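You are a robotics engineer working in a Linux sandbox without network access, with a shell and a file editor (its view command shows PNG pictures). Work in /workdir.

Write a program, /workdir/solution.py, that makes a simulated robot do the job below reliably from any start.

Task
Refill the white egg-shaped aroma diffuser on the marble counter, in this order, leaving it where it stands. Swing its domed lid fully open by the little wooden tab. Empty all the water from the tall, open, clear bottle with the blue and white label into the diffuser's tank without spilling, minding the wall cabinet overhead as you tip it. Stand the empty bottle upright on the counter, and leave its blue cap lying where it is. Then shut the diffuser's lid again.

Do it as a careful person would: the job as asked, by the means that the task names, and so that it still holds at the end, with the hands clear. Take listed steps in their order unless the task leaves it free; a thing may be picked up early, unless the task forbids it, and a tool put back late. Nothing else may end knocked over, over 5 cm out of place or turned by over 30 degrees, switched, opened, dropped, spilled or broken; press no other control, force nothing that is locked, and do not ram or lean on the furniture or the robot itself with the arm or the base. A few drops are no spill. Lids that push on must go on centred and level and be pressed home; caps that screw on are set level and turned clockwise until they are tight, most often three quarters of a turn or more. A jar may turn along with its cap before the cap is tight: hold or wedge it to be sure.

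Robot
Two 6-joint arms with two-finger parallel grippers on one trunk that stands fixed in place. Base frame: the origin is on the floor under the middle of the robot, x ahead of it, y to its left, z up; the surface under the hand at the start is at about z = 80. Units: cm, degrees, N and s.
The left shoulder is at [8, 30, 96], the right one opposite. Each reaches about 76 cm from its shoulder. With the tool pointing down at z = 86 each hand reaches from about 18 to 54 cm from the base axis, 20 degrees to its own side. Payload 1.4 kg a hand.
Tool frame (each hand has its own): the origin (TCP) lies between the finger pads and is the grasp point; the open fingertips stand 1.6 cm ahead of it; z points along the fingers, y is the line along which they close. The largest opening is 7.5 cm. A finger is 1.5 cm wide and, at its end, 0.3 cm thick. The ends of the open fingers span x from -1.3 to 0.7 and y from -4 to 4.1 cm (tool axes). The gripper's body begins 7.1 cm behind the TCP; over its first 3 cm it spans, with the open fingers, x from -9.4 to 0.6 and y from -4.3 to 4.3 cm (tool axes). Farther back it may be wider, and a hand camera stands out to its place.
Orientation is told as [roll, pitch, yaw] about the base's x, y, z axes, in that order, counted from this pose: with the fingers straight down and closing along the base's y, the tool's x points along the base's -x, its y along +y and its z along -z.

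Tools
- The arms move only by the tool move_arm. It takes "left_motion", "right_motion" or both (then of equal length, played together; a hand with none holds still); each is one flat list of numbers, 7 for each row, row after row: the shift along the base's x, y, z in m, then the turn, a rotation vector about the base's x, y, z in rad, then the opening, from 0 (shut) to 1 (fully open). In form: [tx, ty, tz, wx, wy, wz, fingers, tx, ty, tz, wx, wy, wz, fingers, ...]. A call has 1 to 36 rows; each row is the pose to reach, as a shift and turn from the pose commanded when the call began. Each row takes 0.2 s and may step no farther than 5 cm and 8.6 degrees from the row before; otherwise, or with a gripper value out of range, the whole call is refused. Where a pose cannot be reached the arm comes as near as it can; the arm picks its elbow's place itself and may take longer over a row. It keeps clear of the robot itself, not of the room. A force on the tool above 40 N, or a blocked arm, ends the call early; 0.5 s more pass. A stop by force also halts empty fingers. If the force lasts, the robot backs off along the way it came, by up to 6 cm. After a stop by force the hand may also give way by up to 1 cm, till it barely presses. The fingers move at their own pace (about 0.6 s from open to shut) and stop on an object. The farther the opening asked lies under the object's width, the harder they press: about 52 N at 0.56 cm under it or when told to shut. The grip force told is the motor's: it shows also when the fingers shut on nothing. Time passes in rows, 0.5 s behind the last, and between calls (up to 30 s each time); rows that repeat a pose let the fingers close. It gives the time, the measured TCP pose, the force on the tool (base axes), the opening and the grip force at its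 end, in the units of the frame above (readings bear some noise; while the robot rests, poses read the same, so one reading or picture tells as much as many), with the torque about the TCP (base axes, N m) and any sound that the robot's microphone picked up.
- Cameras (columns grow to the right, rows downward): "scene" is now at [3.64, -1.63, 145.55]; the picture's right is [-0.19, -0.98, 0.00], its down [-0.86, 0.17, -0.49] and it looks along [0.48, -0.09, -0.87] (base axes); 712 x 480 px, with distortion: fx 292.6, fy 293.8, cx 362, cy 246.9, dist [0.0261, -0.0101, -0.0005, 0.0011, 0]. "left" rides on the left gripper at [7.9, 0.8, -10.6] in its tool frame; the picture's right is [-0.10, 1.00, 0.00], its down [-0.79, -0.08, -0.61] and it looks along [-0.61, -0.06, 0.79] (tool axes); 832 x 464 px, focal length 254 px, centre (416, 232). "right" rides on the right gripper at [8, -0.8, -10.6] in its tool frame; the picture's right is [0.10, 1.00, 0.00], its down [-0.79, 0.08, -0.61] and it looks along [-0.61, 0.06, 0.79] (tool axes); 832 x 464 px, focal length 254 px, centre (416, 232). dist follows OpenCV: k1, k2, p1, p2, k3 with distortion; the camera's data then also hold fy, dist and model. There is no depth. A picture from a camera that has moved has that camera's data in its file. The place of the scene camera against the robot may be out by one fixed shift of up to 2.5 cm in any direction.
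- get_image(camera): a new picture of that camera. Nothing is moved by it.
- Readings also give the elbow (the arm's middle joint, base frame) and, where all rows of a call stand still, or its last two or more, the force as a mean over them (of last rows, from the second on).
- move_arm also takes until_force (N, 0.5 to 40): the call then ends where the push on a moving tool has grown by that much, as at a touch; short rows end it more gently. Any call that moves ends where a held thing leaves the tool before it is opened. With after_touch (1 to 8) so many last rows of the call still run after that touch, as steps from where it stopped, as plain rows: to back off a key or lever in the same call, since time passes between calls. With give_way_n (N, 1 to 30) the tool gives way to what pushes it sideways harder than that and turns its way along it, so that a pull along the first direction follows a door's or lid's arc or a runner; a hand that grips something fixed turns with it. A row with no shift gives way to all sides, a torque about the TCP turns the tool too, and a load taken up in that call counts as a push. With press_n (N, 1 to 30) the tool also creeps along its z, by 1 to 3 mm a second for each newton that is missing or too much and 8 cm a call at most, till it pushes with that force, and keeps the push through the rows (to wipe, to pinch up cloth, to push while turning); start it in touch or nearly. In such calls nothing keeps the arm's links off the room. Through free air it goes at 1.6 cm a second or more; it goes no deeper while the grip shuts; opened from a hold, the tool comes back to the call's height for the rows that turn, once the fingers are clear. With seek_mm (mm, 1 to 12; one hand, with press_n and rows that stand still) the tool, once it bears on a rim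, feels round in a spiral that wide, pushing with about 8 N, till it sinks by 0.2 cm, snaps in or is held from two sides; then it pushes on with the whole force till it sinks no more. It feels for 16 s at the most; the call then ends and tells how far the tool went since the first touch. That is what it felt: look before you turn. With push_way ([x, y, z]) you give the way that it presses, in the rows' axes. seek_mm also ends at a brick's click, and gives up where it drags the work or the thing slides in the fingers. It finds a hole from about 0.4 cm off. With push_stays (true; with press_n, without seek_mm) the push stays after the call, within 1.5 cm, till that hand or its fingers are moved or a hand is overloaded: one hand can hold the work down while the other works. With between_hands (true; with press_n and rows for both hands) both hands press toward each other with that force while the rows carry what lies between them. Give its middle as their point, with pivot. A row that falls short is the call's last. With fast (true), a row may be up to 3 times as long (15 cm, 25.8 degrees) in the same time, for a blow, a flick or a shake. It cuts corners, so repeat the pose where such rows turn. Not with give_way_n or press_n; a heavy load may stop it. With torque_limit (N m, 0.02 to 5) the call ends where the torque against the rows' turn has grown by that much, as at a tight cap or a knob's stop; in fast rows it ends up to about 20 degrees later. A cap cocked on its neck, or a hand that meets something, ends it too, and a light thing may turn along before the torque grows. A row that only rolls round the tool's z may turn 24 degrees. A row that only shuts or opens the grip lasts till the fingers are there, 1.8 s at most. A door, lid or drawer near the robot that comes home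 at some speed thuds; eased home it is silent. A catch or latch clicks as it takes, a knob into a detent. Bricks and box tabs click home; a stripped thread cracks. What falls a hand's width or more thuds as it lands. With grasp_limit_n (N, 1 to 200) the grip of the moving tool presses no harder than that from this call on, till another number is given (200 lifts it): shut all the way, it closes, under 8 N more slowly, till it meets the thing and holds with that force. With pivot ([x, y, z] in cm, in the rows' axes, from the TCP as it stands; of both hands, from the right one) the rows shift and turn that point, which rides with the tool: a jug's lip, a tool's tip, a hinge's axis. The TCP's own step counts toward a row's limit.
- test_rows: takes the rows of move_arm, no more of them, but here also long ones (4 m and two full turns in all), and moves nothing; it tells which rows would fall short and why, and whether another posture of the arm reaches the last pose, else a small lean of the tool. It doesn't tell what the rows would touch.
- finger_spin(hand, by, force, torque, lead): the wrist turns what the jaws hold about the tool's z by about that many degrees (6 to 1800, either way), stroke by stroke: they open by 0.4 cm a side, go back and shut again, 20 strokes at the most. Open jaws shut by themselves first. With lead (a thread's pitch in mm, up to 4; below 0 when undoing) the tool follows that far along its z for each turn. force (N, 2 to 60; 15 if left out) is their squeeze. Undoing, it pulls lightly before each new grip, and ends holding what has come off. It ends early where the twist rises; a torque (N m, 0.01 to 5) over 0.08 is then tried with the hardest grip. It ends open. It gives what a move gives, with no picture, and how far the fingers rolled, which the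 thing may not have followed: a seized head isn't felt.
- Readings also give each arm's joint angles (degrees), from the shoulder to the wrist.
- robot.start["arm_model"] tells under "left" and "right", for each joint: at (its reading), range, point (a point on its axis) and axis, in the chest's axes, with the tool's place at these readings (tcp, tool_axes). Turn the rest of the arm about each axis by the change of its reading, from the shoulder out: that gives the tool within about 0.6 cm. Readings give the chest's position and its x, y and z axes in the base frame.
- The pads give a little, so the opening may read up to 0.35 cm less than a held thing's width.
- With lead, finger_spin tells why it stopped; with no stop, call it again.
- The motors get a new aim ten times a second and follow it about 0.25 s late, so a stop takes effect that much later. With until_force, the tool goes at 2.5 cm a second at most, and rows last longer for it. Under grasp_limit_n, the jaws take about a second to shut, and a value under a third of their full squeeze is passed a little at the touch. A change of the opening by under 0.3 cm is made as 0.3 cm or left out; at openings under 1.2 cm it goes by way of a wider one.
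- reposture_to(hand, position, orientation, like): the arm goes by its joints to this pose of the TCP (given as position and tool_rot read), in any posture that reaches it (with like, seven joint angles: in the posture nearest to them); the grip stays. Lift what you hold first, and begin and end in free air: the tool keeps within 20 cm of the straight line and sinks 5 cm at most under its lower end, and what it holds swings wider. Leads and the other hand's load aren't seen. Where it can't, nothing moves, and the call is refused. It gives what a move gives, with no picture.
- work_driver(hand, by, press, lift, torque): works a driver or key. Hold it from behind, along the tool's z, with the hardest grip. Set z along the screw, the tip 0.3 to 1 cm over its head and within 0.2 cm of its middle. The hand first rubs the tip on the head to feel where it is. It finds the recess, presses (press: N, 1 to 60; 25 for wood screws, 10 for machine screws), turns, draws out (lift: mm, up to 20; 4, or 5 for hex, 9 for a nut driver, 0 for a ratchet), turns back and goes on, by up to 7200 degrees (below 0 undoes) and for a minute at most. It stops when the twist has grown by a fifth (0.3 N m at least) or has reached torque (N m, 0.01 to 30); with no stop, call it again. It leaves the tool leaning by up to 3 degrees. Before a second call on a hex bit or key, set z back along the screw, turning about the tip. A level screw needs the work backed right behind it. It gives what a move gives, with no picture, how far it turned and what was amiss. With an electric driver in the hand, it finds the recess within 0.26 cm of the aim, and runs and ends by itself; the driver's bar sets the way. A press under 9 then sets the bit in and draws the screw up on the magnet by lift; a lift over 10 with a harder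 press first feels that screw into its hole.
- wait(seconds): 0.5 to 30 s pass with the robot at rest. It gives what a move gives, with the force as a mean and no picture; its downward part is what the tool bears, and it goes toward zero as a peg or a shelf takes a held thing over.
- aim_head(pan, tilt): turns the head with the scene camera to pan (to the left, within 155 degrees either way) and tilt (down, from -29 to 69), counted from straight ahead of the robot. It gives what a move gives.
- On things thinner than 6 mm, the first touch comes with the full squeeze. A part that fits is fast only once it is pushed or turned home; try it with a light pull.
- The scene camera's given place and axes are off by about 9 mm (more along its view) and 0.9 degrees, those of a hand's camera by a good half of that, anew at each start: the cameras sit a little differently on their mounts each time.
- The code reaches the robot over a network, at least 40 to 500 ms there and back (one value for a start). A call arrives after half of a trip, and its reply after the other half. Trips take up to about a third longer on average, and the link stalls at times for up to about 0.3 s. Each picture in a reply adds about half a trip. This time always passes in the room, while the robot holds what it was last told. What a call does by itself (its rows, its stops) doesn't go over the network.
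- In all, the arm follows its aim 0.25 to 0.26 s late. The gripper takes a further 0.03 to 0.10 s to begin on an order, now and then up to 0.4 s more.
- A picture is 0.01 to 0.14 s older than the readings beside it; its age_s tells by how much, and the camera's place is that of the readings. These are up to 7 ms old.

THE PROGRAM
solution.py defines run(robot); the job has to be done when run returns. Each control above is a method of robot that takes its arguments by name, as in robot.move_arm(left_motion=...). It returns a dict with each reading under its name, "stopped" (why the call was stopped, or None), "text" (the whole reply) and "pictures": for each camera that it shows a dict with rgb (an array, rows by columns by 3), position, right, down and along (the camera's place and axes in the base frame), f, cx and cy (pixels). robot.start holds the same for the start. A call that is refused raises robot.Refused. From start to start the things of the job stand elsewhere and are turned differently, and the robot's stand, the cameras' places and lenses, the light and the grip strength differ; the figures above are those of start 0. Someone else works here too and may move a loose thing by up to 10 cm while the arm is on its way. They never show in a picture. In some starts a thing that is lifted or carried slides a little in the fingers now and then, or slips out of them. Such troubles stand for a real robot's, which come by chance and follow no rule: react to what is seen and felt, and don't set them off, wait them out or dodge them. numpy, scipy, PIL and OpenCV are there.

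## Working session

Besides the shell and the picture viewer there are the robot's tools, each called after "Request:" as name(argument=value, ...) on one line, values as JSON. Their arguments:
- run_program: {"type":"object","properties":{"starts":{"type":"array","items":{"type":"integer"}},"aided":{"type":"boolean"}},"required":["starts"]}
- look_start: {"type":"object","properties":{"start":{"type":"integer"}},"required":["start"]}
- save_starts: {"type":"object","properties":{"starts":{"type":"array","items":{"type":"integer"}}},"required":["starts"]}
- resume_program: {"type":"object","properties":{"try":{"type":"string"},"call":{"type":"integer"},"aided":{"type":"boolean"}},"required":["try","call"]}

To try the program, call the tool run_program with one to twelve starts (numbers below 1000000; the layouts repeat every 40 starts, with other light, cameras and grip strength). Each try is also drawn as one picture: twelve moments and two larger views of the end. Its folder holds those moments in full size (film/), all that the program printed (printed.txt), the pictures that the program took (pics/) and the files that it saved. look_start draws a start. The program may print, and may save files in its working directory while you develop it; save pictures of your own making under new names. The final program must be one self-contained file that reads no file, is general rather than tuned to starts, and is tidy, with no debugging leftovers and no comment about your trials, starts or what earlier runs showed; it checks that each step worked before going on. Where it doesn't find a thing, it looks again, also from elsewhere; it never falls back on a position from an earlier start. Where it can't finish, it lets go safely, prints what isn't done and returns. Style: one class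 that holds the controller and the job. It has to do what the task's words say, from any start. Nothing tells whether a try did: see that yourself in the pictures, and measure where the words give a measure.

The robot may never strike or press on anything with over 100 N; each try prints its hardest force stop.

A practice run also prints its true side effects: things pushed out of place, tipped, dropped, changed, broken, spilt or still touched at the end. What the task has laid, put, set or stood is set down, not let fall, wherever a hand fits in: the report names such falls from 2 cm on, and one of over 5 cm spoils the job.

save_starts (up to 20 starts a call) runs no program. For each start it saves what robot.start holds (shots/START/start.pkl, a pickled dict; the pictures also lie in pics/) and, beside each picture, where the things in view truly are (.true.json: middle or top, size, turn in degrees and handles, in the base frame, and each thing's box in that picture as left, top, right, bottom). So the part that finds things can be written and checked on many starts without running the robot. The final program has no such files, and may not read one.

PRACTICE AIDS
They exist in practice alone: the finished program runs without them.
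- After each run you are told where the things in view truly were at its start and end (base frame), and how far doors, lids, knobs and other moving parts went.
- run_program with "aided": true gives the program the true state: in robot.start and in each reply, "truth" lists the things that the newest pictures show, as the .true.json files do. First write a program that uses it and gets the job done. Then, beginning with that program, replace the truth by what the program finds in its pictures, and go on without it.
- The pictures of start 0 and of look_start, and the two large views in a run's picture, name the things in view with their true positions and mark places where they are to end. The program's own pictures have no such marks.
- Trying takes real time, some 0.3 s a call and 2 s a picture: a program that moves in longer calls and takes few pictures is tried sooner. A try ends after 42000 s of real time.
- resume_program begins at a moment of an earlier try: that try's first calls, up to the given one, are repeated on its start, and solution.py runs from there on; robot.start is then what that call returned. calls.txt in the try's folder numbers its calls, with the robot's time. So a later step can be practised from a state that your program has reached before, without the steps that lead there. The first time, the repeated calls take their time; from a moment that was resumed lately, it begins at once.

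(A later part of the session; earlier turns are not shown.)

```bash
cd /workdir && cat src/40_job.py
```

```text
    # ------------------------------------------------------------------ getting about and looking

    def go(self, hand, goal, watching=()):
        """Take an empty hand to a posture, looking on the way whether some things have stayed put."""
        if np.abs(goal - self.joints[hand]).max() < 2 * DEG:
            return
        path = self.route(hand, self.joints[hand], goal, np.full(6, 14 * DEG))
        near = np.argmax([self.apart(hand, q, goal) < 10 for q in path]) if watching else 0
        if near:
            self.follow(hand, path[:near])
            for name in watching:
                self.confirm(name, "scene", hand, needed=False)
        self.follow(hand, path[near:])

    def withdraw(self, hand, rest=REST):
        """Get an empty hand out from among the things and back to its rest."""
        q = self.joints[hand]
        if self.gaps(hand, q) < 1:
            self.follow(hand, self.shifted(hand, q, self.way_out(hand, q, 6.0), [0.5, 1]), 4.0)
        self.go(hand, rest)
        self.grip(hand, 0)

    def draw_back(self):
        """Learn enough of the room to leave the start, and lift the hands off the counter."""
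        self.read(self.robot.aim_head(pan=LOOKS[0][0], tilt=LOOKS[0][1]))
        view = self.view("scene")
        self.search_walls(view)
        for name in THINGS:
            self.search(view, name)
        for hand in HANDS:
            arm = forward(hand, self.joints[hand])
            self.follow(hand, self.joints[hand] - [0, 9 / np.linalg.norm(arm.tcp - arm.shoulder), 0, 0, 0, 0])
            self.grip(hand, 0)

    def locate(self, name, views):
        """Find a thing in any of some pictures, where it was or elsewhere."""
        return any([self.track(view, name) for view in views]) or any(self.search(view, name) for view in views)

    def survey(self):
        """With the hands at rest, find the diffuser, its lid's angle, the bottle, the walls and all else that stands about."""
        pan, tilt, turned = LOOKS[self.setbacks % len(LOOKS)]
        for hand in HANDS:
            self.withdraw(hand, REST + np.radians(turned))
        self.read(self.robot.aim_head(pan=pan, tilt=tilt))
        views = [self.view(camera) for camera in CAMERAS]
        for name in THINGS:
            if not (self.track(views[0], name) or self.locate(name, views[1:]) or self.search(views[0], name)):
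                raise Trouble(f"the {name} is not to be seen")
        if self.lid_touched:
            self.reset("lid", self.search_lid(views, self.get("diffuser")[5:], np.radians(np.arange(-2, 110)))[1], [3 * DEG])
        self.search_walls(views[0])
        for view in views:
            self.track(view, "diffuser")
        self.map_clutter(views)
        self.note("survey", "right")

    def confirm(self, name, *cameras, needed=True):
        """Make sure, by the first camera that shows it, that a thing is still where it was.

        Unless a sight of it is needed, a thing that is hidden from all of them passes too.
        """
        place, views = getattr(self, name)()[0], []
        for camera in cameras:
            views.append(self.view(camera))
            if self.track(views[-1], name):
                if np.linalg.norm(getattr(self, name)()[0] - place) < 2:
                    return
                break
        else:
            if not needed and all(self.hides(view, name) for view in views):
                return
            any(self.search(view, name) for view in views + [self.view("scene")])
        raise Trouble(f"the {name} is not where it was")

    def close_in(self, hand, name, posture, tolerance):
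        """Go to a posture that hangs on where a thing is, looking at the thing till the hand is there."""
        for _ in range(3):
            self.follow(hand, posture(), 4.0)
            self.settle(hand, posture())
            self.confirm(name, hand, "scene")
            self.note("close in", hand, 0, posture())
            if self.miss(hand, posture()) < tolerance:
                return

    # ------------------------------------------------------------------ the lid

    def swing_lid(self, end):
        """Push the lid by its tab, with shut fingertips, till it is fully open or shut."""
        plan = self.plan_swing(self.get("lid")[0], end)
        hand = plan.hand
        self.note("plan", plan)
        if plan.cost > FEASIBLE:
            raise Trouble("the tab is out of reach")

        def at_tab():
            return self.swing_postures(plan, self.get("lid"), -0.5)[0]

        shift = self.way_out(hand, at_tab())
        self.go(hand, self.shifted(hand, at_tab(), shift, 1), THINGS)
        self.confirm("diffuser", hand, "scene")
        for share, tolerance in ((0.45, 0.4), (0, 0.22)):
            self.close_in(hand, "diffuser", lambda: self.shifted(hand, at_tab(), shift, share), tolerance)
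        self.lid_touched = True
        self.loosen("diffuser", 0.25 * NUDGE["diffuser"])
        for start, angle in zip(plan.angles, plan.angles[1:]):
            path = self.swing_postures(plan, [(start + angle) / 2, angle])
            self.push(hand, path, 4)
            if not self.lid_follows([self.view(camera) for camera in CAMERAS], angle, plan.way):
                self.stops[hand].append(path[-1])
                raise Trouble("the fingertips came off the tab")
        self.push(hand, self.swing_postures(plan, [end, end], [0, 0.4 if plan.way > 0 else 1.1]), 2)
        self.follow(hand, at_tab(), 4.0)
        self.follow(hand, self.shifted(hand, at_tab(), self.way_out(hand, at_tab()), [0.5, 1]), 4.0)

    def open_lid(self):
        self.swing_lid(LID_OPEN)

    def shut_lid(self):
        self.swing_lid(0.0)

    # ------------------------------------------------------------------ the bottle

    def take_bottle(self):
        """Take the bottle with the hand and grip that also suit the pour, and lift it."""
        best = SimpleNamespace(cost=FEASIBLE, hand=None)
        for hand in HANDS:
            for held in map(self.held_by, GRIPS):
                (cost,), (heading,) = self.standing_costs(hand, held, self.bottle()[0][None, :2])
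                if cost + 1 < best.cost:
                    cost += self.plan_pour(hand, held).cost
                    if cost < best.cost:
                        best = SimpleNamespace(cost=cost, hand=hand, held=held, heading=heading)
        self.note("plan", best)
        if best.hand is None:
            raise Trouble("no hand can both take and pour the bottle")
        hand, axes = best.hand, about(2, best.heading)
        self.grip(hand, FULL_OPENING)
        self.go(hand, self.beside(hand, best.held, self.bottle()[0], axes, 1), ("bottle",))
        self.confirm("bottle", hand, "scene")
        for share, tolerance in ((0.55, 0.4), (0, 0.35)):
            self.close_in(hand, "bottle", lambda: self.beside(hand, best.held, self.bottle()[0], axes, share), tolerance)
        self.grip(hand, 0, grasp_limit_n=SQUEEZE)
        self.read(self.robot.wait(seconds=0.5))
        tcp, tool = self.tool(hand)
        self.home = self.bottle()[0]
        self.holder, self.grip_axes = hand, tool.T @ axes
        self.reset("bottle", [*((self.home - tcp) @ tool), 0, 0], [0.3, 0.3, 0.3, 2 * DEG, 2 * DEG])
        self.check_hold()
        self.lift_to(self.home + LIFT * UP, best.heading)
        self.check_hold()
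        self.note("lifted", hand)

    def check_hold(self):
        """Make sure that the bottle is in the fingers, and see how it sits there."""
        hand = self.holder
        if abs(self.width[hand] - 2 * BOTTLE_RADIUS) > 1.5:
            self.let_go()
            raise Trouble("the bottle is not in the fingers")
        self.loosen("bottle", 0.2 * SLIP)
        if not self.track(self.view(hand), "bottle"):
            self.loosen("bottle", SLIP)
            raise Trouble("the bottle sits differently in the fingers")

    def let_go(self):
        hand, place = self.holder, self.bottle()[0]
        self.holder = None
        self.reset("bottle", [*place[:2], 0, 0, 0], np.multiply(BOTTLE_SPREAD, [0.2, 0.2, 1, 1, 1]))
        self.grip(hand, FULL_OPENING)
        self.sag[hand] = np.zeros(6)

    def lift_to(self, foot, heading, settle=True):
        """Raise or lower the bottle, upright, on a straight line."""
        hand = self.holder
        path = self.holding(hand, self.bottle_in_hand(), np.linspace(self.bottle()[0], foot, 4)[1:], about(2, heading))
        self.follow(hand, path, 3.0)
        if settle:
            self.settle(hand, path[-1], 0.25)

    def carry(self, foot, heading):
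        """Take the bottle, upright, to a place."""
        hand, held, (start, axes) = self.holder, self.bottle_in_hand(), self.bottle()
        path = self.route(hand, np.r_[start, math.atan2(axes[1, 0], axes[0, 0])], np.r_[foot, heading], [5, 5, 4, 0.25],
                          lambda p: self.holding(hand, held, p[..., :3], about(2, p[..., 3])))
        self.follow(hand, path, 8.0)
        self.check_hold()

    def pour(self):
        """Tip the bottle over the tank, stage by stage, till it has drained, and right it again."""
        hand = self.holder
        self.check_hold()
        plan = self.plan_pour(hand, self.bottle_in_hand())
        self.note("plan", plan)
        if plan.cost > FEASIBLE:
            self.stand_bottle()
            raise Trouble("the bottle can't be poured as it is held")

        def postures(tilts):
            at = np.interp(tilts, POUR[:, 0], np.linspace(0, 1, len(POUR)))
            return self.pour_postures(hand, self.bottle_in_hand(), along(POUR, at), along(plan.choices, at))

        arm, reached = self.arm(hand, postures([0])[0]), 0.0
        self.carry(arm.tcp + arm.axes @ self.bottle_in_hand()[0], plan.choices[0, 0])
        self.confirm("diffuser", hand, "scene", OTHER[hand])
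        try:
            for tilt in DRY_TILTS:
                self.follow(hand, postures(np.linspace(reached, tilt, 11)[1:]), 6.0)
                reached = tilt
                self.check_hold()
                self.confirm("diffuser", "scene", OTHER[hand], hand, needed=False)
                self.settle(hand, postures([tilt])[0], 0.4)
                self.note("pour", hand, tilt / DEG, postures([tilt])[0])
            self.note_sag(hand)
            self.lead(hand, postures(WET_TILTS))
            self.read(self.robot.wait(seconds=3))
            self.note("pour", hand, 127, postures(WET_TILTS)[-1])
            self.check_hold()
            self.emptied = self.bottle_tilt() > DRAINED
        finally:
            if self.holder:
                self.follow(hand, postures(np.linspace(self.bottle_tilt(), 0, 41)), 9.0)

    def stand_bottle(self):
        """Set the bottle down upright, where it stood or else on the nearest free spot, and draw the fingers off it."""
        hand = self.holder
        self.check_hold()
        foot, heading = self.choose_spot(hand)
        self.carry(foot + LIFT * UP, heading)
        self.lift_to(foot + 1.2 * UP, heading)
        self.check_hold()
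        self.lift_to(foot - 0.4 * UP, heading, settle=False)
        self.note("down", hand)
        held = self.bottle_in_hand()
        self.let_go()
        self.follow(hand, self.beside(hand, held, self.bottle()[0], about(2, heading), [0.25, 0.5, 0.75, 1]), 4.0)
        self.confirm("bottle", hand, "scene")
        self.note("stood", hand)

    def choose_spot(self, hand):
        places = self.home[:2] + grid(*[np.arange(-18, 19, 3.0)] * 2).reshape(-1, 2)
        balls = np.column_stack([places, np.full(len(places), COUNTER)])[:, None] + BOTTLE_BALLS[:, :3]
        plan = self.plan_swing(LID_OPEN, 0.0, bottle=False)
        centres, radii = self.spheres(self.arm(plan.hand, self.swing_postures(plan, plan.angles)), 0)
        sweep = (np.linalg.norm(balls[:, :, None, None] - centres, axis=-1) - radii).min((2, 3))
        room = (np.minimum(self.from_clutter(balls) + 2, self.from_diffuser(balls)) - BOTTLE_BALLS[:, 3]).min(1)
        room = np.minimum(room, places[:, 0] - self.get("wall")[0] + COUNTER_DEPTH - BOTTLE_RADIUS + 2)
        costs, headings = self.standing_costs(hand, self.bottle_in_hand(), places)
        away = np.linalg.norm(places - self.home[:2], axis=1)
        costs += shortfall(room - 1, 3.0) + 2 * np.maximum(4 - (sweep - BOTTLE_BALLS[:, 3]).min(1), 0) ** 2 + 0.3 * away + 3 * (away > 0)
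        best = np.argmin(costs)
        return np.r_[places[best], COUNTER], headings[best]

    # ------------------------------------------------------------------ the job

    def next_step(self):
        angle = self.get("lid")[0]
        if self.holder:
            return self.stand_bottle if self.emptied else self.pour
        if not self.emptied:
            return self.take_bottle if angle > OPEN_ENOUGH else self.open_lid
        return self.shut_lid if angle > SHUT_ENOUGH else None

    def refill(self):
        """Take step after step, each chosen by what is seen, till the job is done or has failed too often."""
        self.attempt(self.draw_back)
        for _ in range(MOST_STEPS):
            if self.holder or self.attempt(self.survey):
                step = self.next_step()
                if step is None:
                    print("The diffuser is refilled and shut, and the bottle stands on the counter.")
                    return
                self.attempt(step)
        self.give_up()

    def attempt(self, step, *arguments):
        try:
            step(*arguments)
            return True
        except (Trouble, self.robot.Refused) as trouble:
            print(f"Setback: {trouble}.")
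            self.note("setback", trouble)
            self.setbacks += 1
            return False

    def give_up(self):
        """Put down what is held, clear the hands away and tell what is left to do."""
        for _ in range(2):
            if self.holder:
                self.attempt(self.stand_bottle)
        for hand in HANDS:
            if hand != self.holder:
                self.attempt(self.withdraw, hand)
        undone = {"the bottle is not emptied": not self.emptied, "the bottle is not set down": self.holder,
                  "the lid is not shut": self.get("lid")[0] > SHUT_ENOUGH}
        print("Not done: " + (", ".join(text for text, open_still in undone.items() if open_still) or "the last check") + ".")
```

```bash
cd /workdir && sed -n 1,290p src/10_vision.py
```

```text
    # ------------------------------------------------------------------ what is known

    def start_filter(self):
        """Lay out the state with the spread of each entry."""
        spreads = {"head": [1.6] * 3 + [0.6 * DEG] * 3, "wall": [5.0], "lid": [0.1 * DEG],
                   "diffuser": DIFFUSER_SPREAD, "bottle": BOTTLE_SPREAD}
        for hand in HANDS:
            spreads[hand + " joints"] = np.radians([0.7, 1, 1, 2.5, 2, 2.5])
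            spreads[hand + " base"] = [1.3] * 3 + [0.7 * DEG] * 2
            spreads[hand + " rest"] = [0.12] * 3 + [0.2 * DEG] * 3
            spreads[hand + " mount"] = [0.4] * 3 + [0.3 * DEG] * 3
        ends = np.cumsum([len(s) for s in spreads.values()])
        self.part = {name: slice(end - len(s), end) for (name, s), end in zip(spreads.items(), ends)}
        self.spread = np.concatenate(list(spreads.values()))
        self.state = np.zeros(len(self.spread))
        self.cov = np.diag(self.spread ** 2)
        for hand in HANDS:
            # However the joints are off, the fingertips stay within millimetres of their reading.
            slope = self.slopes(lambda x: self.tool(hand, x)[0], self.entries(self.arm_parts(hand)))
            gain = self.cov @ slope.T @ np.linalg.inv(slope @ self.cov @ slope.T + 0.5 ** 2 * np.eye(3))
            self.cov -= gain @ slope @ self.cov

    @staticmethod
    def arm_parts(hand):
        return [hand + " joints", hand + " base", hand + " rest"]

    def entries(self, names):
        return np.concatenate([np.arange(len(self.state))[self.part[name]] for name in names])

    def get(self, name, x=None):
        return (self.state if x is None else x)[self.part[name]]

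    def reset(self, name, value, spread):
        """Forget a part of the state and start it anew."""
        part = self.part[name]
        self.state[part] = value
        self.cov[part, :] = self.cov[:, part] = 0
        self.cov[part, part] = np.diag(np.square(spread, dtype=float))

    def loosen(self, name, spread):
        """Allow for a part of the state having changed."""
        self.cov[self.part[name], self.part[name]] += np.diag(np.square(spread, dtype=float))

    def slopes(self, function, entries, x=None):
        x = self.state if x is None else x
        here = function(x)
        slope = np.zeros((len(here), len(x)))
        for k in entries:
            nudged = x.copy()
            nudged[k] += 1e-4
            slope[:, k] = (function(nudged) - here) * 1e4
        return slope

    def arm(self, hand, q, x=None):
        """Where the arm truly is at the joint readings q."""
        base, rest = self.get(hand + " base", x), self.get(hand + " rest", x)
        arm, lean = forward(hand, q + self.get(hand + " joints", x)), tilted(base[3:])
        for name in ("shoulder", "elbow", "wrist", "knuckle", "tcp"):
            setattr(arm, name, (getattr(arm, name) - ARM_BASE[hand]) @ lean.T + ARM_BASE[hand] + base[:3] + rest[:3])
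        arm.axes = turn(rest[3:]) @ lean @ arm.axes
        return arm

    def tool(self, hand, x=None):
        arm = self.arm(hand, self.joints[hand], x)
        return arm.tcp, arm.axes

    def solve(self, hand, tcp, axes):
        """The joint readings at which the tool truly has these poses."""
        base, rest = self.get(hand + " base"), self.get(hand + " rest")
        lean = tilted(base[3:])
        tcp = (tcp - ARM_BASE[hand] - base[:3] - rest[:3]) @ lean + ARM_BASE[hand]
        return inverse(hand, tcp, (turn(rest[3:]) @ lean).T @ axes) - self.get(hand + " joints")

    def diffuser(self, x=None):
        d = self.get("diffuser", x)
        return d[:3] + COUNTER * UP, tilted(d[3:5]) @ about(2, d[5])

    def lid(self, x=None, angle=None):
        """The frame in which the lid's shape is that of the shut lid."""
        origin, axes = self.diffuser(x)
        swung = axes @ about(1, -(self.get("lid", x)[0] if angle is None else np.asarray(angle)))
        return origin + axes @ HINGE - swung @ HINGE, swung

    def bottle_in_hand(self, x=None):
        b = self.get("bottle", x)
        return b[:3].copy(), self.grip_axes @ tilted(b[3:])

    def bottle(self, x=None):
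        """The middle of the bottle's foot, and its axes."""
        if self.holder is None:
            b = self.get("bottle", x)
            return b[:3] + COUNTER * UP, tilted(b[3:])
        tcp, axes = self.tool(self.holder, x)
        foot, held = self.bottle_in_hand(x)
        return tcp + axes @ foot, axes @ held

    def bottle_tilt(self):
        return math.acos(min(self.bottle()[1][2, 2], 1))

    # ------------------------------------------------------------------ pictures

    def view(self, camera, picture=None):
        """A new picture, as channels in which light and colour cast are mere offsets."""
        picture = picture or self.robot.get_image(camera=camera)["pictures"][camera]
        for hand in {camera, self.holder} & set(HANDS):
            self.age_rest(hand)
        rgb = cv2.GaussianBlur(np.asarray(picture["rgb"], np.float32), (0, 0), 0.7)
        logs = np.log(rgb + 12)
        return SimpleNamespace(
            camera=camera, picture=picture, grey=rgb.mean(2), light=np.log(rgb.mean(2) + 12),
            warmth=logs[..., 0] - logs[..., 2], green=logs[..., 1] - logs[..., 0])

    def camera_pose(self, view, x=None):
        if view.camera == "scene":
            p, error = view.picture, self.get("head", x)
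            return p["position"] + error[:3], np.column_stack([p["right"], p["down"], p["along"]]) @ turn(error[3:])
        tcp, axes = self.tool(view.camera, x)
        error = self.get(view.camera + " mount", x)
        return tcp + axes @ (CAMERA_PLACE[view.camera] + error[:3]), axes @ turn(error[3:]) @ CAMERA_AXES[view.camera]

    @staticmethod
    def project(view, pose, points):
        p = view.picture
        local = (points - pose[0]) @ pose[1]
        depth = np.maximum(local[..., 2], 0.5)
        x, y = local[..., 0] / depth, local[..., 1] / depth
        if "dist" in p:
            k1, k2, p1, p2, k3 = p["dist"]
            rr = np.minimum(x * x + y * y, 3.0)
            gain = 1 + rr * (k1 + rr * (k2 + rr * k3))
            x, y = (x * gain + 2 * p1 * x * y + p2 * (rr + 2 * x * x), y * gain + p1 * (rr + 2 * y * y) + 2 * p2 * x * y)
        return np.stack([p["f"] * x + p["cx"], p.get("fy", p["f"]) * y + p["cy"]], -1)

    @staticmethod
    def sample(channel, pixels):
        return map_coordinates(channel, [pixels[..., 1], pixels[..., 0]], order=1, mode="nearest")

    @staticmethod
    def in_picture(view, pixels, border=3):
        rows, columns = view.grey.shape
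        return ((pixels >= border) & (pixels < [columns - border, rows - border])).all(-1)

    @staticmethod
    def depth_inside(corners, pixels):
        """How far pixels lie inside the convex hull of some corners."""
        hull = cv2.convexHull(np.clip(corners, -5000, 5000).astype(np.float32))[:, 0].astype(float)
        along = unit(np.roll(hull, -1, 0) - hull)
        offset = pixels[:, None] - hull
        return (along[:, 0] * offset[..., 1] - along[:, 1] * offset[..., 0]).min(1)

    def frames(self, view, x=None):
        """The pose of each thing that has outlines."""
        frames = {"diffuser": self.diffuser(x), "lid": self.lid(x), "bottle": self.bottle(x),
                  "wall": (np.array([self.get("wall", x)[0], 0, COUNTER]), np.eye(3))}
        if view.camera != "scene":
            frames["fingers"] = self.tool(view.camera, x)
        return frames

    def silhouette(self, view, pose, frame, corners, spacing):
        """Points and directions, in a thing's own frame, round the outline of a convex part of it."""
        world = corners @ frame[1].T + frame[0]
        if ((world - pose[0]) @ pose[1][:, 2]).min() < 1:
            return np.zeros((0, 3)), np.zeros((0, 3))
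        pixels = self.project(view, pose, world).astype(np.float32)
        first = cv2.convexHull(pixels, returnPoints=False).ravel()
        second = np.roll(first, -1)
        lengths = np.linalg.norm(pixels[second] - pixels[first], axis=1)
        reach = np.r_[0, np.cumsum(lengths)]
        count = int(np.clip(reach[-1] / spacing, 8, 110))
        at = (np.arange(count) + 0.5) * reach[-1] / count
        k = np.searchsorted(reach, at) - 1
        step = corners[second[k]] - corners[first[k]]
        return corners[first[k]] + step * ((at - reach[k]) / lengths[k])[:, None], unit(step)

    def outlines(self, view, things, x=None):
        """The outline points that the picture should show of these things."""
        pose, frames, found = self.camera_pose(view, x), self.frames(view, x), []

        def pixels_of(frame, points):
            return self.project(view, pose, points @ frames[frame][1].T + frames[frame][0])

        def add(name, frame, points, directions, kind, keep=True):
            keep = np.broadcast_to(keep, len(points))
            found.append((np.full(keep.sum(), name), np.full(keep.sum(), frame), points[keep], directions[keep],
                          np.broadcast_to(kind, len(points))[keep]))

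        if "diffuser" in things:
            foot, body, dome = revolve(FOOT_PROFILE[1:]), revolve(BODY_PROFILE), revolve(DOME_PROFILE)
            tab = TAB_MIDDLE + TAB_HALF * np.array([[i, j, k] for i in (-1, 1) for j in (-1, 1) for k in (-1, 1)])
            hulls = {"foot": pixels_of("diffuser", foot), "body": pixels_of("diffuser", body),
                     "dome": pixels_of("lid", dome), "tab": pixels_of("lid", tab)}
            points, directions = self.silhouette(view, pose, frames["diffuser"], foot, 5)
            add("foot", "diffuser", points, directions, COOLER,
                self.depth_inside(hulls["body"], pixels_of("diffuser", points)) < -3)
            for name, other, frame, corners in (("body", "dome", "diffuser", body), ("dome", "body", "lid", dome)):
                points, directions = self.silhouette(view, pose, frames[frame], corners, 5)
                pixels = pixels_of(frame, points)
                on_wood = self.depth_inside(hulls["foot"], pixels)
                add(name, frame, points, directions, np.where(on_wood > 0, WARMER, ANY_EDGE),
                    (np.abs(on_wood) > 2) & (self.depth_inside(hulls[other], pixels) < -1)
                    & (self.depth_inside(hulls["tab"], pixels) < -4))
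            points, directions = self.silhouette(view, pose, frames["lid"], tab, 2.5)
            add("tab", "lid", points, directions, COOLER,
                self.depth_inside(hulls["foot"], pixels_of("lid", points))
                < np.maximum(self.depth_inside(hulls["body"], pixels_of("lid", points)), -2))
        if "bottle" in things:
            eye = (pose[0] - frames["bottle"][0]) @ frames["bottle"][1]
            for name, radius, height, kind in (("band", BOTTLE_RADIUS, BAND_LOW, COOLER),
                                               ("band", BOTTLE_RADIUS, BAND_HIGH, WARMER),
                                               ("line", BOTTLE_RADIUS, LABEL_TOP, BLUE_LINE),
                                               ("ring", NECK_RADIUS, NECK_RING, BLUE_LINE)):
                points = circle(radius, height, 24 if name == "ring" else 48)
                outward = unit(points * [1, 1, 0])
                facing = (outward * unit(eye - points)).sum(1)
                seen = facing > 0.15 if name == "band" else (facing > 0.1) | (eye[2] > height + 3)
                add(name, "bottle", points, np.cross(UP, outward), kind, seen)
            label = np.vstack([circle(BOTTLE_RADIUS, BAND_LOW, 48), circle(BOTTLE_RADIUS, LABEL_TOP, 48)])
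            points, directions = self.silhouette(view, pose, frames["bottle"], label, 6)
            add("label", "bottle", points, directions, ANY_EDGE, np.abs(directions[:, 2]) > 0.9)
        if "wall" in things:
            points = np.array([[0, y, TILE_HEIGHT] for y in np.arange(-40, 50, 2.5)])
            add("tiles", "wall", points, np.tile([0.0, 1, 0], (len(points), 1)), TILE_EDGE)
        if "fingers" in things and view.camera != "scene":
            at = np.r_[np.linspace(0.1, 0.9, 7), 1.5, 2.5, np.linspace(3.2, 3.85, 4), np.linspace(4.1, 4.9, 7)]
            at = at[at > 2] if self.width[view.camera] < 2.5 else at
            k = at.astype(int)
            for side in (1, -1):
                corners = (FINGER_OUTLINE + [0, self.width[view.camera] / 2, 0]) * [1, side, 1]
                step = corners[k + 1] - corners[k]
                add("fingers", "fingers", corners[k] + step * (at - k)[:, None], side * unit(step), BRIGHTER)
        name, frame, point, direction, kind = (np.concatenate(column) for column in zip(*found))
        model = SimpleNamespace(name=name, frame=frame, point=point, direction=direction, kind=kind)
        keep = self.visible(view, pose, frames, model, x)
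        return SimpleNamespace(**{key: value[keep] for key, value in vars(model).items()})

    @staticmethod
    def placed(frames, model, ahead=0.0):
        world = model.point + ahead * model.direction
        for name, (origin, axes) in frames.items():
            mine = model.frame == name
            world[mine] = world[mine] @ axes.T + origin
        return world

    def visible(self, view, pose, frames, model, x):
        """Which outline points neither a thing nor an arm hides."""
        world = self.placed(frames, model)
        pixels = self.project(view, pose, world)
        keep = ((world - pose[0]) @ pose[1][:, 2] > 2) & self.in_picture(view, pixels, -40)
        distance = np.linalg.norm(pose[0] - world, axis=1)
        sight = unit(pose[0] - world)
        steps = np.minimum(np.r_[0.4, 0.8, 1.4, np.arange(2.2, 70, 1.6)], distance[:, None])
        ray = world[:, None] + steps[..., None] * sight[:, None]
        local = {name: (ray - origin) @ axes for name, (origin, axes) in frames.items()}
        for frame, profile in (("diffuser", BODY_PROFILE), ("diffuser", FOOT_PROFILE), ("lid", DOME_PROFILE)):
            keep &= profile_distance(profile, local[frame]).min(1) > -0.12
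        keep &= (profile_distance(BOTTLE_PROFILE, local["bottle"]).min(1) > 0.2) | (model.frame == "bottle")
        for hand in HANDS:
            if hand == view.camera:
                tcp, axes = frames["fingers"]
                for corners in [PALM_HULL] + [(FINGER_HULL + [0, self.width[hand] / 2, 0]) * [1, s, 1] for s in (1, -1)]:
                    inside = self.depth_inside(self.project(view, pose, corners @ axes.T + tcp), pixels)
                    keep &= (inside < -4) | (model.frame == "fingers") | ((world - tcp) @ axes[:, 0] > 1.5)
            else:
                centres, radii = self.spheres(self.arm(hand, self.joints[hand], x), self.width[hand])
                offset = centres - world[:, None]
                along = np.clip((offset * sight[:, None]).sum(-1), 0, distance[:, None])
                miss = np.linalg.norm(offset - along[..., None] * sight[:, None], axis=-1)
                keep &= (miss > np.maximum(radii, 0.8)).all(1) | (model.frame == "fingers")
        return keep

    def drawn(self, view, model, x, ahead=0.0):
        return self.project(view, self.camera_pose(view, x), self.placed(self.frames(view, x), model, ahead))

    def normals(self, view, model, x):
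        pixels = self.drawn(view, model, x)
        along = unit(self.drawn(view, model, x, 0.02) - pixels)
        return pixels, np.column_stack([along[:, 1], -along[:, 0]])

    def find_edges(self, view, model, pixels, normals, reach):
        """For each outline point, how far along its normal its kind of edge lies, and whether there is one."""
        offsets = np.arange(-reach, reach + 0.01, 0.5)
        line = pixels[:, None] + normals[:, None] * offsets[:, None]

        def at(channel, shift):
            return self.sample(channel, line + shift * normals[:, None])

        warmer = at(view.warmth, 1.2) - at(view.warmth, -1.2)
        strength = np.choose(model.kind[:, None], [
            -warmer, warmer, (at(view.warmth, -3) + at(view.warmth, 3)) / 2 - at(view.warmth, 0),
            2 * np.abs(at(view.light, 1) - at(view.light, -1)) + np.abs(warmer),
```

```bash
cd /workdir && sed -n 290,560p src/10_vision.py; cat dev/x_common.py dev/x3.py dev/off.py dev/p5.py dev/why.py dev/ed.py
```

```text
            2 * np.abs(at(view.light, 1) - at(view.light, -1)) + np.abs(warmer),
            3 * np.abs(at(view.green, 1.2) - at(view.green, -1.2)),
            (at(view.grey, 1) - at(view.grey, -1)) / 150 * (at(view.grey, -3) < 110)])
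        rows = np.arange(len(pixels))
        best = np.clip(np.argmax(strength * (1 - 0.3 * (offsets / reach) ** 2), 1), 1, len(offsets) - 2)
        before, peak, after = (strength[rows, best + k] for k in (-1, 0, 1))
        curve = np.minimum(before - 2 * peak + after, -1e-6)
        shift = offsets[best] + 0.5 * np.clip(0.5 * (before - after) / curve, -1, 1)
        found = (peak > np.where(model.kind == BLUE_LINE, 0.08, 0.13)) & (peak >= 0.97 * np.maximum(before, after))
        return shift, found & self.in_picture(view, line[rows, best])

    def rough_fit(self, view, things, entries):
        """Search the filter's widest doubts for the state whose coloured outlines fall on coloured edges."""
        model = self.outlines(view, things)
        use = model.kind <= BLUE_LINE
        if use.sum() < 10:
            return self.state.copy()
        model = SimpleNamespace(**{key: value[use] for key, value in vars(model).items()})
        pixels, normals = self.normals(view, model, self.state)
        values, vectors = np.linalg.eigh(self.cov)
        root = vectors * np.sqrt(np.maximum(values, 0))
        slope = self.slopes(lambda x: self.drawn(view, model, x).ravel(), entries) @ root
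        _, sizes, modes = np.linalg.svd(slope, full_matrices=False)
        sizes, modes = sizes[:8] / math.sqrt(len(pixels)), modes[:8]
        moves, sign = slope @ modes.T, np.where(model.kind == COOLER, -1, 1)
        rows, columns = view.grey.shape
        best = np.zeros((1, len(modes)))
        for blur, width in ((5.0, 60.0), (3.5, 8.0), (2.0, 3.5), (1.5, 2.0)):
            smooth = cv2.GaussianBlur(view.warmth, (0, 0), blur)
            across, down = (cv2.Sobel(smooth, -1, i, 1 - i) * blur / 3.2 for i in (1, 0))
            valley = (cv2.GaussianBlur(view.warmth, (0, 0), 2.5 * blur) - smooth) * blur
            tries = best[self.random.integers(len(best), size=2000)]
            tries = tries + self.random.normal(size=tries.shape) * np.minimum(1.3, width / sizes)
            tries[:len(best)] = best
            at = np.rint(pixels + (tries @ moves.T).reshape(len(tries), -1, 2)).astype(int)
            u, v = np.clip(at[..., 0], 0, columns - 1), np.clip(at[..., 1], 0, rows - 1)
            strength = np.where(model.kind == BLUE_LINE, valley[v, u],
                                sign * (across[v, u] * normals[:, 0] + down[v, u] * normals[:, 1]))
            score = (np.clip(strength, -0.15, 0.4) * self.in_picture(view, at)).sum(1) - 0.25 * (tries ** 2).sum(1)
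            best = tries[np.argsort(-score)[:12]]
        return self.state + root @ modes.T @ best[0]

    def fit(self, view, things):
        """Fit the outlines of some things to a picture. Returns the new state, and how much of each outline was found."""
        if view.camera == "scene":
            names = ["head"]
        else:
            names = self.arm_parts(view.camera) + [view.camera + " mount"]
            things = tuple(things) + ("fingers",)
        if self.holder not in (None, view.camera):
            names += self.arm_parts(self.holder)
        entries = self.entries(names + [name for name in ("diffuser", "bottle", "wall") if name in things] + ["lid"])
        x, information = self.rough_fit(view, things, entries), np.linalg.inv(self.cov)
        unsure = view.camera != "scene" and np.diag(self.cov)[self.part[view.camera + " mount"]][1] > 0.04
        for reach in (6, 6, 5, 4, 3, 2.5, 2.5):
            model = self.outlines(view, things, x)
            pixels, normals = self.normals(view, model, x)
            shift, found = self.find_edges(view, model, pixels, normals, reach)
            scale = np.full(len(shift), reach / 3.5)
            if unsure and reach > 4:
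                fingers = model.kind == BRIGHTER
                far_shift, far_found = self.find_edges(view, model, pixels, normals, 20)
                shift[fingers], found[fingers], scale[fingers] = far_shift[fingers], far_found[fingers], 6
            slope = self.slopes(lambda y: (self.drawn(view, model, y) * normals).sum(1), entries, x)
            trust = found / np.where(model.kind == ANY_EDGE, 2.2, 1.2) ** 2
            step = np.zeros(len(x))
            for _ in range(4):
                weight = trust / (1 + ((shift - slope @ step) / scale) ** 2)
                total = information + slope.T @ (slope * weight[:, None])
                step = np.linalg.solve(total, slope.T @ (weight * shift) - information @ (x - self.state))
            x = x + step
        good = found & (np.abs(shift - slope @ step) < 1.3)
        due = self.in_picture(view, pixels) & ((model.kind != ANY_EDGE) | good)
        groups = {"diffuser": np.isin(model.frame, ("diffuser", "lid")), "bottle": model.frame == "bottle", "tab": model.name == "tab"}
        return SimpleNamespace(state=x, cov=np.linalg.inv(total), model=model, good=good,
                               found={name: int((good & mine).sum()) for name, mine in groups.items()},
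                               due={name: int((due & mine).sum()) for name, mine in groups.items()})

    @staticmethod
    def shows(fit, name):
        return fit.found[name] >= max(20, 0.55 * fit.due[name])

    def hides(self, view, name):
        """Whether too little of a thing could show in a picture to tell if it is there."""
        model = self.outlines(view, (name,))
        return (self.in_picture(view, self.drawn(view, model, self.state)) & (model.kind != ANY_EDGE) & (model.name != "tab")).sum() < 20

    def track(self, view, name):
        """Whether a picture shows a thing about where it is expected; if so, the filter learns from the picture."""
        things, kept = ("diffuser", "bottle", "wall"), self.cov.copy()
        fit = self.fit(view, things)
        if fit.found[name] < 0.85 * fit.due[name] and not self.hides(view, name):
            self.loosen(name, NUDGE[name] if name == "diffuser" or not self.holder else SLIP)
            nudged = self.fit(view, things)
            if nudged.found[name] > 1.12 * fit.found[name] + 5:
                fit = nudged
        self.note("track", view, name, fit)
        self.state, self.cov = (fit.state, fit.cov) if self.shows(fit, name) else (self.state, kept)
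        return self.shows(fit, name)

    def age_rest(self, hand):
        """What the arm's model leaves unexplained holds only near the posture where it was seen."""
        keep = math.exp(-np.sum(((self.joints[hand] - self.pictured_at[hand]) / (40 * DEG)) ** 2)) * 0.95
        part = self.part[hand + " rest"]
        self.state[part] *= keep
        self.cov[part, :] *= keep
        self.cov[:, part] *= keep
        self.loosen(hand + " rest", self.spread[part] * math.sqrt(1 - keep ** 2))
        self.pictured_at[hand] = self.joints[hand].copy()

    # ------------------------------------------------------------------ searching the counter

    def search_counter(self, view, score):
        """The place on the counter that scores best; score gets a function that reads rings round each place."""
        pose = self.camera_pose(view)
        places = np.stack(np.meshgrid(np.arange(20, 82, 0.6), np.arange(-48, 30, 0.6)), -1).reshape(-1, 2)
        facing = np.arctan2(*(pose[0][:2] - places).T[::-1])

        def ring(channel, radius, height, span=65, count=9):
            a = facing[:, None] + np.radians(np.linspace(-span, span, count))
            points = np.stack([places[:, :1] + radius * np.cos(a), places[:, 1:] + radius * np.sin(a),
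                               np.full(a.shape, COUNTER + height)], -1)
            return self.sample(channel, self.project(view, pose, points))

        return places[np.argmax(score(ring))]

    def search_diffuser(self, view):
        """Look for a wooden band under a plain white body."""
        def score(ring):
            wood = ring(view.warmth, 6.0, 2.4, 80, 11)
            white = [ring(view.warmth, r, z) for r, z in ((5.5, 5.5), (5.2, 8.3), (4.8, 10.2))]
            light = np.hstack([ring(view.light, r, z) for r, z in ((5.5, 5.5), (5.2, 8.3), (4.8, 10.2))])
            inner = np.clip(wood - ring(view.warmth, 5.4, 5.8, 60, 11), 0, 0.7).mean(1)
            outer = np.clip(wood - ring(view.warmth, 7.6, 0, 80, 11), 0, 0.7).mean(1)
            neutral = np.median(view.warmth[view.light > np.median(view.light)])
            plain = np.clip(np.abs(np.hstack(white) - neutral), 0, 0.5).mean(1)
            dark = np.clip(np.median(view.light) - light, 0, 0.5).mean(1)
            return np.minimum(inner, outer) + 0.5 * (inner + outer) - plain - dark
        return self.search_counter(view, score)

    def search_bottle(self, view):
        """Look for a blue band, a blue line and a blue ring over one another."""
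        valley = cv2.GaussianBlur(view.warmth, (0, 0), 3.0) - view.warmth

        def score(ring):
            band = ring(view.warmth, BOTTLE_RADIUS, (BAND_LOW + BAND_HIGH) / 2)
            above, below = ring(view.warmth, BOTTLE_RADIUS, 6.5), ring(view.warmth, BOTTLE_RADIUS + 1, 0)
            stripe = np.clip(np.minimum(above, below) - band, 0, 0.5).mean(1)
            line = np.clip(ring(valley, BOTTLE_RADIUS, LABEL_TOP, 165, 12), -0.1, 0.15).mean(1)
            neck = np.clip(ring(valley, NECK_RADIUS, NECK_RING, 165, 12), -0.1, 0.3).mean(1)
            return stripe + line + 1.5 * neck
        return self.search_counter(view, score)

    def tab_strength(self, view, origins, axes):
        """How much the picture shows a small wooden patch where each of these lid frames has its tab."""
        pose = self.camera_pose(view)
        offsets = np.array([[0.3, 0, 0], [0.3, 0.6, 0], [0.3, -0.6, 0]])
        world = origins[..., None, :] + np.einsum("...ij,kj->...ki", axes, TAB_MIDDLE + offsets)
        pixels = self.project(view, pose, world)
        size = view.picture["f"] * 2.3 / np.linalg.norm(world[:, 0] - pose[0], axis=1)
        around = self.sample(view.warmth, pixels[:, :1] + size[:, None, None] * circle(1, 0, 12)[:, :2])
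        patch = self.sample(view.warmth, pixels).mean(1)
        return (patch - np.sort(around, 1)[:, -4]) * self.in_picture(view, pixels[:, 0])

    def lid_follows(self, views, angle, way):
        """Take the lid to be at an angle, unless the pictures show its tab well short of that."""
        angles = np.radians(np.arange(-2, 110, 2))
        strength = sum(np.clip(self.tab_strength(view, *self.lid(angle=angles)), 0, 0.6) for view in views)
        behind = way * (angle - angles) > 14 * DEG
        self.note("behind", angle, angles, strength)
        follows = strength[behind].max(initial=0) < max(0.25, 2 * strength[~behind].max())
        self.reset("lid", angle if follows else angles[np.argmax(strength)], [3 * DEG])
        return follows

    def search_lid(self, views, yaws, angles):
        """Of some headings of the diffuser and angles of its lid, the pair that puts the tab where the pictures have it."""
        pairs = grid(yaws, angles).reshape(-1, 2)
        upright = tilted(self.get("diffuser")[3:5]) @ about(2, pairs[:, 0])
        swung = upright @ about(1, -pairs[:, 1])
        origins = self.diffuser()[0] + upright @ HINGE - swung @ HINGE
        strength = sum(np.clip(self.tab_strength(view, origins, swung), 0, 0.6) for view in views)
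        self.note("lid search", pairs, strength)
        return pairs[np.argmax(strength)]

    def search_walls(self, view):
        """Find how far ahead the green tiles stand, and the side wall near which they end."""
        pose, xs, ys = self.camera_pose(view), np.arange(55, 105, 0.4), np.arange(-75, -30, 0.5)

        def green(x, y, heights):
            return self.sample(view.green, self.project(view, pose, grid(x, y, COUNTER + np.array(heights))))

        across = np.arange(-30, 30, 2.0)
        below, above, lowest = np.moveaxis(green(xs, across, [TILE_HEIGHT - 1, TILE_HEIGHT + 1, 1.5]), -1, 0)
        best = np.argmax(np.median(below - above, 1) + np.median(lowest - green(xs - 1.5, across, [0])[..., 0], 1))
        self.reset("wall", xs[best], [1.5])
        tiled = green([xs[best]], ys, [11, 12, 13])[0].mean(1) > np.median(0.8 * below[best] + 0.2 * above[best])
        self.side_wall = ys[np.argmax(np.r_[tiled[:-2] & tiled[1:-1] & tiled[2:], True])] - 3

    def search_socket(self, view):
        """Where along the wall the white socket plate is set in the warm paint."""
        ys = np.arange(-40, 45, 0.5)
        points = grid(self.get("wall"), ys, COUNTER + SOCKET_HEIGHT + np.array([2.5, 3.5]))[0]
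        white = self.sample(view.light - 2 * view.warmth, self.project(view, self.camera_pose(view), points)).mean(1)
        runs = np.convolve(white, np.ones(24), "valid")
        return ys[np.argmax(runs[24:-24] - np.maximum(runs[:-48], runs[48:])) + 36]

    def search(self, view, name):
        """Search a picture for the diffuser or the bottle, and believe the find only if the outlines fit."""
        kept = self.state.copy(), self.cov.copy()
        if name == "bottle":
            self.reset("bottle", [*self.search_bottle(view), 0, 0, 0], BOTTLE_SPREAD)
        else:
            self.reset("diffuser", [*self.search_diffuser(view), 0, 0, 0, 0], DIFFUSER_SPREAD)
            self.get("diffuser")[5] = self.search_lid([view], np.radians(np.arange(-180, 180, 2)), self.get("lid"))[0]
        fit = self.fit(view, (name,))
        self.note("search", view, name, fit)
        self.state, self.cov = (fit.state, fit.cov) if self.shows(fit, name) else kept
        return self.shows(fit, name)

    # ------------------------------------------------------------------ mapping what else stands about

    def covered(self, view, pose):
        """The pixels that the arms, the diffuser and the bottle fill."""
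        frames = self.frames(view)
        hulls = [revolve(profile + [0.5, 0]) @ frames[name][1].T + frames[name][0] for name, profile in
                 (("diffuser", FOOT_PROFILE), ("diffuser", BODY_PROFILE), ("lid", DOME_PROFILE + [0.8, 0.3]), ("bottle", BOTTLE_PROFILE))]
        corners = unit(grid(*[[-1, -0.4, 0.4, 1]] * 3).reshape(-1, 3))
        for hand in HANDS:
            centres, radii = self.spheres(self.arm(hand, self.joints[hand]), self.width[hand])
            hulls += [centre + corners * (radius + 0.8) for centre, radius in zip(centres, radii)]
        mask = np.zeros(view.grey.shape, np.uint8)
        for hull in hulls:
            if ((hull - pose[0]) @ pose[1][:, 2]).min() > 2:
                cv2.fillConvexPoly(mask, cv2.convexHull(self.project(view, pose, hull).astype(np.int32)), 1)
        return mask > 0

    def map_clutter(self, views):
        """Carve away the space in which any picture shows bare marble or wall; what is left stands on the counter."""
        cells, wall = grid(*map(np.arange, MAP_SIZE)) + MAP_CORNER, self.get("wall")[0]
        x, y = cells[..., 0, 0], cells[..., 0, 1]
        counter = (x > wall - COUNTER_DEPTH + 2) & (x < wall - 4) & (y > self.side_wall + 2)
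        free, strange = cells[..., 2] > COUNTER + TALLEST, np.zeros_like(counter)
        for view in views:
            pose = self.camera_pose(view)
            pixels = self.project(view, pose, cells)
            shown = self.in_picture(view, pixels) & ((cells - pose[0]) @ pose[1][:, 2] > 2)
            u, v = np.moveaxis(np.rint(pixels).astype(int) * shown[..., None], -1, 0)
            shown &= ~self.covered(view, pose)[v, u]
            marble = counter & shown[..., 0]
            light, warmth, green = (cv2.medianBlur(channel, 5) - np.median(channel[v[marble, 0], u[marble, 0]])
                                    for channel in (view.light, view.warmth, view.green))
            tiles = (np.abs(green - 0.13) < 0.09) & (np.abs(warmth + 0.13) < 0.09) & (light > -0.6)
            odd = (light < -1.0) | ~tiles & ((warmth + 1.7 * green > 0.04) | (warmth < -0.12))
            size = 2 * round(150 / np.linalg.norm(pose[0] - self.diffuser()[0])) + 1
            odd = cv2.morphologyEx(odd.astype(np.uint8), cv2.MORPH_OPEN, np.ones((size, size)))
            odd = cv2.morphologyEx(odd, cv2.MORPH_CLOSE, np.ones((2 * size + 1, 2 * size + 1)))
            self.note("mask", view, odd)
            free |= shown & (cv2.dilate(odd, np.ones((3, 3)))[v, u] == 0)
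            strange |= marble & (odd[v[..., 0], u[..., 0]] > 0)
        for origin, radius in ((self.diffuser()[0], 9), (self.bottle()[0], 5)):
            strange &= np.hypot(x - origin[0], y - origin[1]) > radius
        heights = np.logical_and.accumulate(~free, axis=2).sum(2) * strange
        # Tall things may end in thin or white tops that the pictures don't set off.
        heights = np.where(heights > 11, np.minimum(heights + 7, TALLEST), heights)
        self.note("map", heights)
        plugs = box_distance([wall, self.search_socket(views[0]), COUNTER + SOCKET_HEIGHT], PLUGS_HALF, cells) < 0
        self.clutter = distance_transform_edt((cells[..., 2] >= COUNTER + heights[..., None]) & ~plugs) - 0.5


import pickle
np.set_printoptions(precision=2, suppress=True, linewidth=170)
class Rec:
    def __init__(s, robot): s.r=robot; s.start=robot.start; s.Refused=robot.Refused; s.log=[('start',{},robot.start)]; s.T={}; s.take(robot.start); s.last=robot.start; s.i=0
    def take(s,rep):
        for t in rep.get('truth',[]): s.T[t['name']]=t
    def __getattr__(s,n):
        f=getattr(s.r,n)
        def g(**kw):
            rep=f(**kw); s.log.append((n,kw,rep)); s.take(rep); s.i+=1
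            if 'clock' in rep: s.last=rep
            if rep.get('stopped'): print('  STOPPED',s.i,n,rep['stopped'])
            if 'leant' in rep['text'] or 'out of reach' in rep['text']: print('  TEXT',s.i,rep['text'][:200])
            return rep
        return g
    def save(s): pickle.dump(s.log,open('log.pkl','wb'))
class Dev(DiffuserRefill):
    log=[]; hook=None
    def say(j,*a): j.log.append('[%d] '%getattr(j.robot,'i',0)+' '.join(map(str,a)))
    def note(j,tag,*a):
        rb=j.robot; T=rb.T
        if j.hook: j.hook(tag,*a)
        if tag in('mask','map'): return
        if tag=='behind': j.log[-1]+=' seen %.0f %.2f true %s'%(a[1][a[2].argmax()]/DEG,a[2].max(),T.get('aroma diffuser lid',{}).get('now')); return
        if tag=='setback': return j.say('SETBACK',a[0])
        if tag=='lid search':
            p,s=a; return j.say(tag,(p[s.argmax()]/DEG).round(),'%.2f'%s.max())
        if tag in('track','search'):
            v,name,f=a; return j.say(tag,v.camera,name,'%d/%d'%(f.found[name],f.due[name]),'tab %d/%d'%(f.found['tab'],f.due['tab']),'' if j.shows(f,name) else 'NO')
        if tag=='plan':
            p=a[0]; return j.say(tag,getattr(p,'hand',''),'%.1f'%p.cost,(p.turns[[0,-1]]/DEG).round().tolist() if hasattr(p,'turns') else (p.choices[[0,7,8,10]]/[DEG,DEG,1,1]).round(1).tolist() if hasattr(p,'choices') else (p.held[0].round(1),round(p.heading/DEG)) if p.hand else '')
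        h,val,goal=(list(a)+[0,None])[:3] if len(a)==1 else a
        f,A=j.bottle(); lag='' if goal is None else 'miss %s'%(forward(h,j.joints[h]).tcp-forward(h,goal).tcp).round(1)
        D=T.get('aroma diffuser',{}); B=T.get('distilled water bottle',{})
        j.say(tag,h[0],'%.0f'%val,'lid',T.get('aroma diffuser lid',{}).get('now'),'/%.0f'%(j.get('lid')[0]/DEG),'D',D.get('centre'),D.get('tilt'),'/',j.diffuser()[0][:2].round(1),
              'B',B.get('centre'),B.get('tilt'),'/',(f+9.4*A[:,2]).round(1),'%.0f'%(math.acos(min(A[2,2],1))/DEG),'w',j.width[h],lag,'wall %.1f %.1f'%(j.get('wall')[0],j.side_wall) if tag=='survey' else '')
def run(robot):
    rb=Rec(robot); j=Dev(rb); j.log=[]
    try: j.refill()
    finally: rb.save(); open('notes.txt','w').write('\n'.join(j.log)+'\n'); open('prog.txt','w').write(open('solution.py').read())
import sys,pickle,json,time; sys.path.insert(0,'/workdir/dev'); sys.path.insert(0,'/workdir')
from core import *
from mont import mont
np.set_printoptions(precision=2,suppress=True,linewidth=170)
def truth(s):
    T={}
    for c in ['scene','left','right']:
        for t in json.load(open(f'/workdir/shots/{s}/pics/000_{c}.true.json'))['things']: T.setdefault(t['name'],t)
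    return T
def job(s):
    st=pickle.load(open(f'/workdir/shots/{s}/start.pkl','rb')); return DiffuserRefill(SimpleNamespace(start=st)),st
def overlay(j,v,r,sc=1):
    im=cv2.resize(np.ascontiguousarray(v.picture['rgb'][...,::-1]),None,fx=sc,fy=sc,interpolation=cv2.INTER_CUBIC)
    for u,g in zip(j.drawn(v,r.model,r.state),r.good): cv2.circle(im,tuple(((u+.5)*sc-.5).round().astype(int).tolist()),1,(0,255,0) if g else (0,0,255),-1)
    return im
def wrap(a): return (a+180)%360-180
def ideal(s):
    "a job whose state is the truth, with the clutter from the truth"
    from scipy.ndimage import distance_transform_edt as edt
    j,st=job(s); T=truth(s); D=T['aroma diffuser']; B=T['distilled water bottle']
    m=np.array(T['distilled water bottle cap']['centre'][:2])-[33,-20]
    j.reset('diffuser',[*D['centre'][:2],0,0,0,(D['yaw']-90)*DEG],[1]*6); j.reset('bottle',[*B['centre'][:2],0,0,0],[1]*5); j.reset('wall',80+m[0],[1]); j.side_wall=-54+m[1]
    P=grid(*[np.arange(n) for n in MAP_SIZE])+MAP_CORNER-[m[0],m[1],80]; occ=np.zeros(MAP_SIZE,bool)
    for x,y,r,h in ((50,-46.5,3.6,21.5),(70,-33.5,2.8,22.5),(66,-45.5,4.6,17),(33,-20,2,2),(58.5,41.5,11,10)): occ|=(np.hypot(P[...,0]-x,P[...,1]-y)<=r)&(P[...,2]<=h)
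    occ|=(np.abs(P[...,0]-47)<=15)&(np.abs(P[...,1]-6.5)<=6)&(P[...,2]<=1); occ|=(np.abs(P[...,0]-47)<=14)&(np.abs(P[...,1]-6.5)<=2.5)&(P[...,2]<=8)
    occ|=box_distance([80,6.5,22],PLUGS_HALF,P)<0
    j.clutter=edt(~occ)-0.3
    for h in HANDS: j.joints[h]=REST.copy()
    return j,T
from off import *
for s in map(int,sys.argv[1:]):
    j,T=ideal(s); j.state[j.part['lid']]=LID_OPEN; out='%2d D%s tab %4d B%s w%.0f'%(s,j.get('diffuser')[:2].round(),wrap(j.get('diffuser')[5]/DEG),j.get('bottle')[:2].round(),j.get('wall')[0])
    for h in HANDS:
      R=[]
      if h=="left" and s not in (15,18,32): continue
      for g in GRIPS:
        held=j.held_by(g); (c,),(hd,)=j.standing_costs(h,held,j.bottle()[0][None,:2])
        p=j.plan_pour(h,held); R.append((p.cost+min(c,60),c,p,g))
      _,c,p,g=min(R,key=lambda r:r[0])
      out+=' |%s g%d %s+%s'%(h[0],round(g[0]/DEG),'X' if c>50 else '%.0f'%c,'X' if p.cost>50 else '%.1f h%d..%d s%d..%d e%.0f..%.0f a%.0f'%(p.cost,*(p.choices[[7,10],0]/DEG).round(),*(p.choices[[7,10],1]/DEG).round(),*p.choices[[7,10],2],np.abs(p.choices[7:,3]).max()))
    print(out,flush=True)
from off import *
import core
def why(j,hand,q,**case):
    "which ball and which obstacle limit a posture"
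    keep=core.np.minimum; got=[]
    class Spy:
        def __getattr__(s,n): return getattr(np,n)
        class minimum:
            def __new__(c,*a): return keep(*a)
            @staticmethod
            def reduce(d): got.append(np.array(d)); return keep.reduce(d)
    core.np=Spy(); g=j.gaps(hand,q,**case); core.np=np
    r=j.spheres(j.arm(hand,q),0,case.get('held'))[1]; d=got[-1]-r; a,b=np.unravel_index(d.argmin(),d.shape); room=np.minimum(q-JOINT_LOW,JOINT_HIGH-q)
    return '%.1f %s/%d j%d:%.0f'%(g,'counter side wall cabinet slab shoulder clutter other diffuser bottle'.split()[a],b,room.argmin()+1,room.min()/DEG)
if __name__=='__main__':
  for s in (18,15):
    j,T=ideal(s); held=j.held_by(GRIPS[1])
    for hd in range(-28,80,12): print(s,hd,[why(j,'right',j.beside('right',held,j.bottle()[0],about(2,hd*DEG),sh),width=7.5,bottle=False) for sh in (0,.5,1)])
  j,T=ideal(13); p=j.plan_swing(LID_OPEN,0,False)
  print([why(j,'right',q,width=0,swinging=a,bottle=False) for q,a in zip(j.swing_postures(p,p.angles),p.angles)][:3])
  for a in (100,95): print(a,j.plan_swing(a*DEG,0,False).cost)
def sub(path, old, new):
    s=open('/workdir/src/'+path).read()
    assert s.count(old)==1, (path, s.count(old), old[:70])
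    open('/workdir/src/'+path,'w').write(s.replace(old,new))
H,V,M,P,J='00_head.py','10_vision.py','20_motion.py','30_plan.py','40_job.py'
def cut(path, a, b, new):
    s=open('/workdir/src/'+path).read()
    assert s.count(a)==1,(s.count(a),a); i=s.index(a); k=s.index(b,i) if b else len(s)
    open('/workdir/src/'+path,'w').write(s[:i]+new+s[k:])
```

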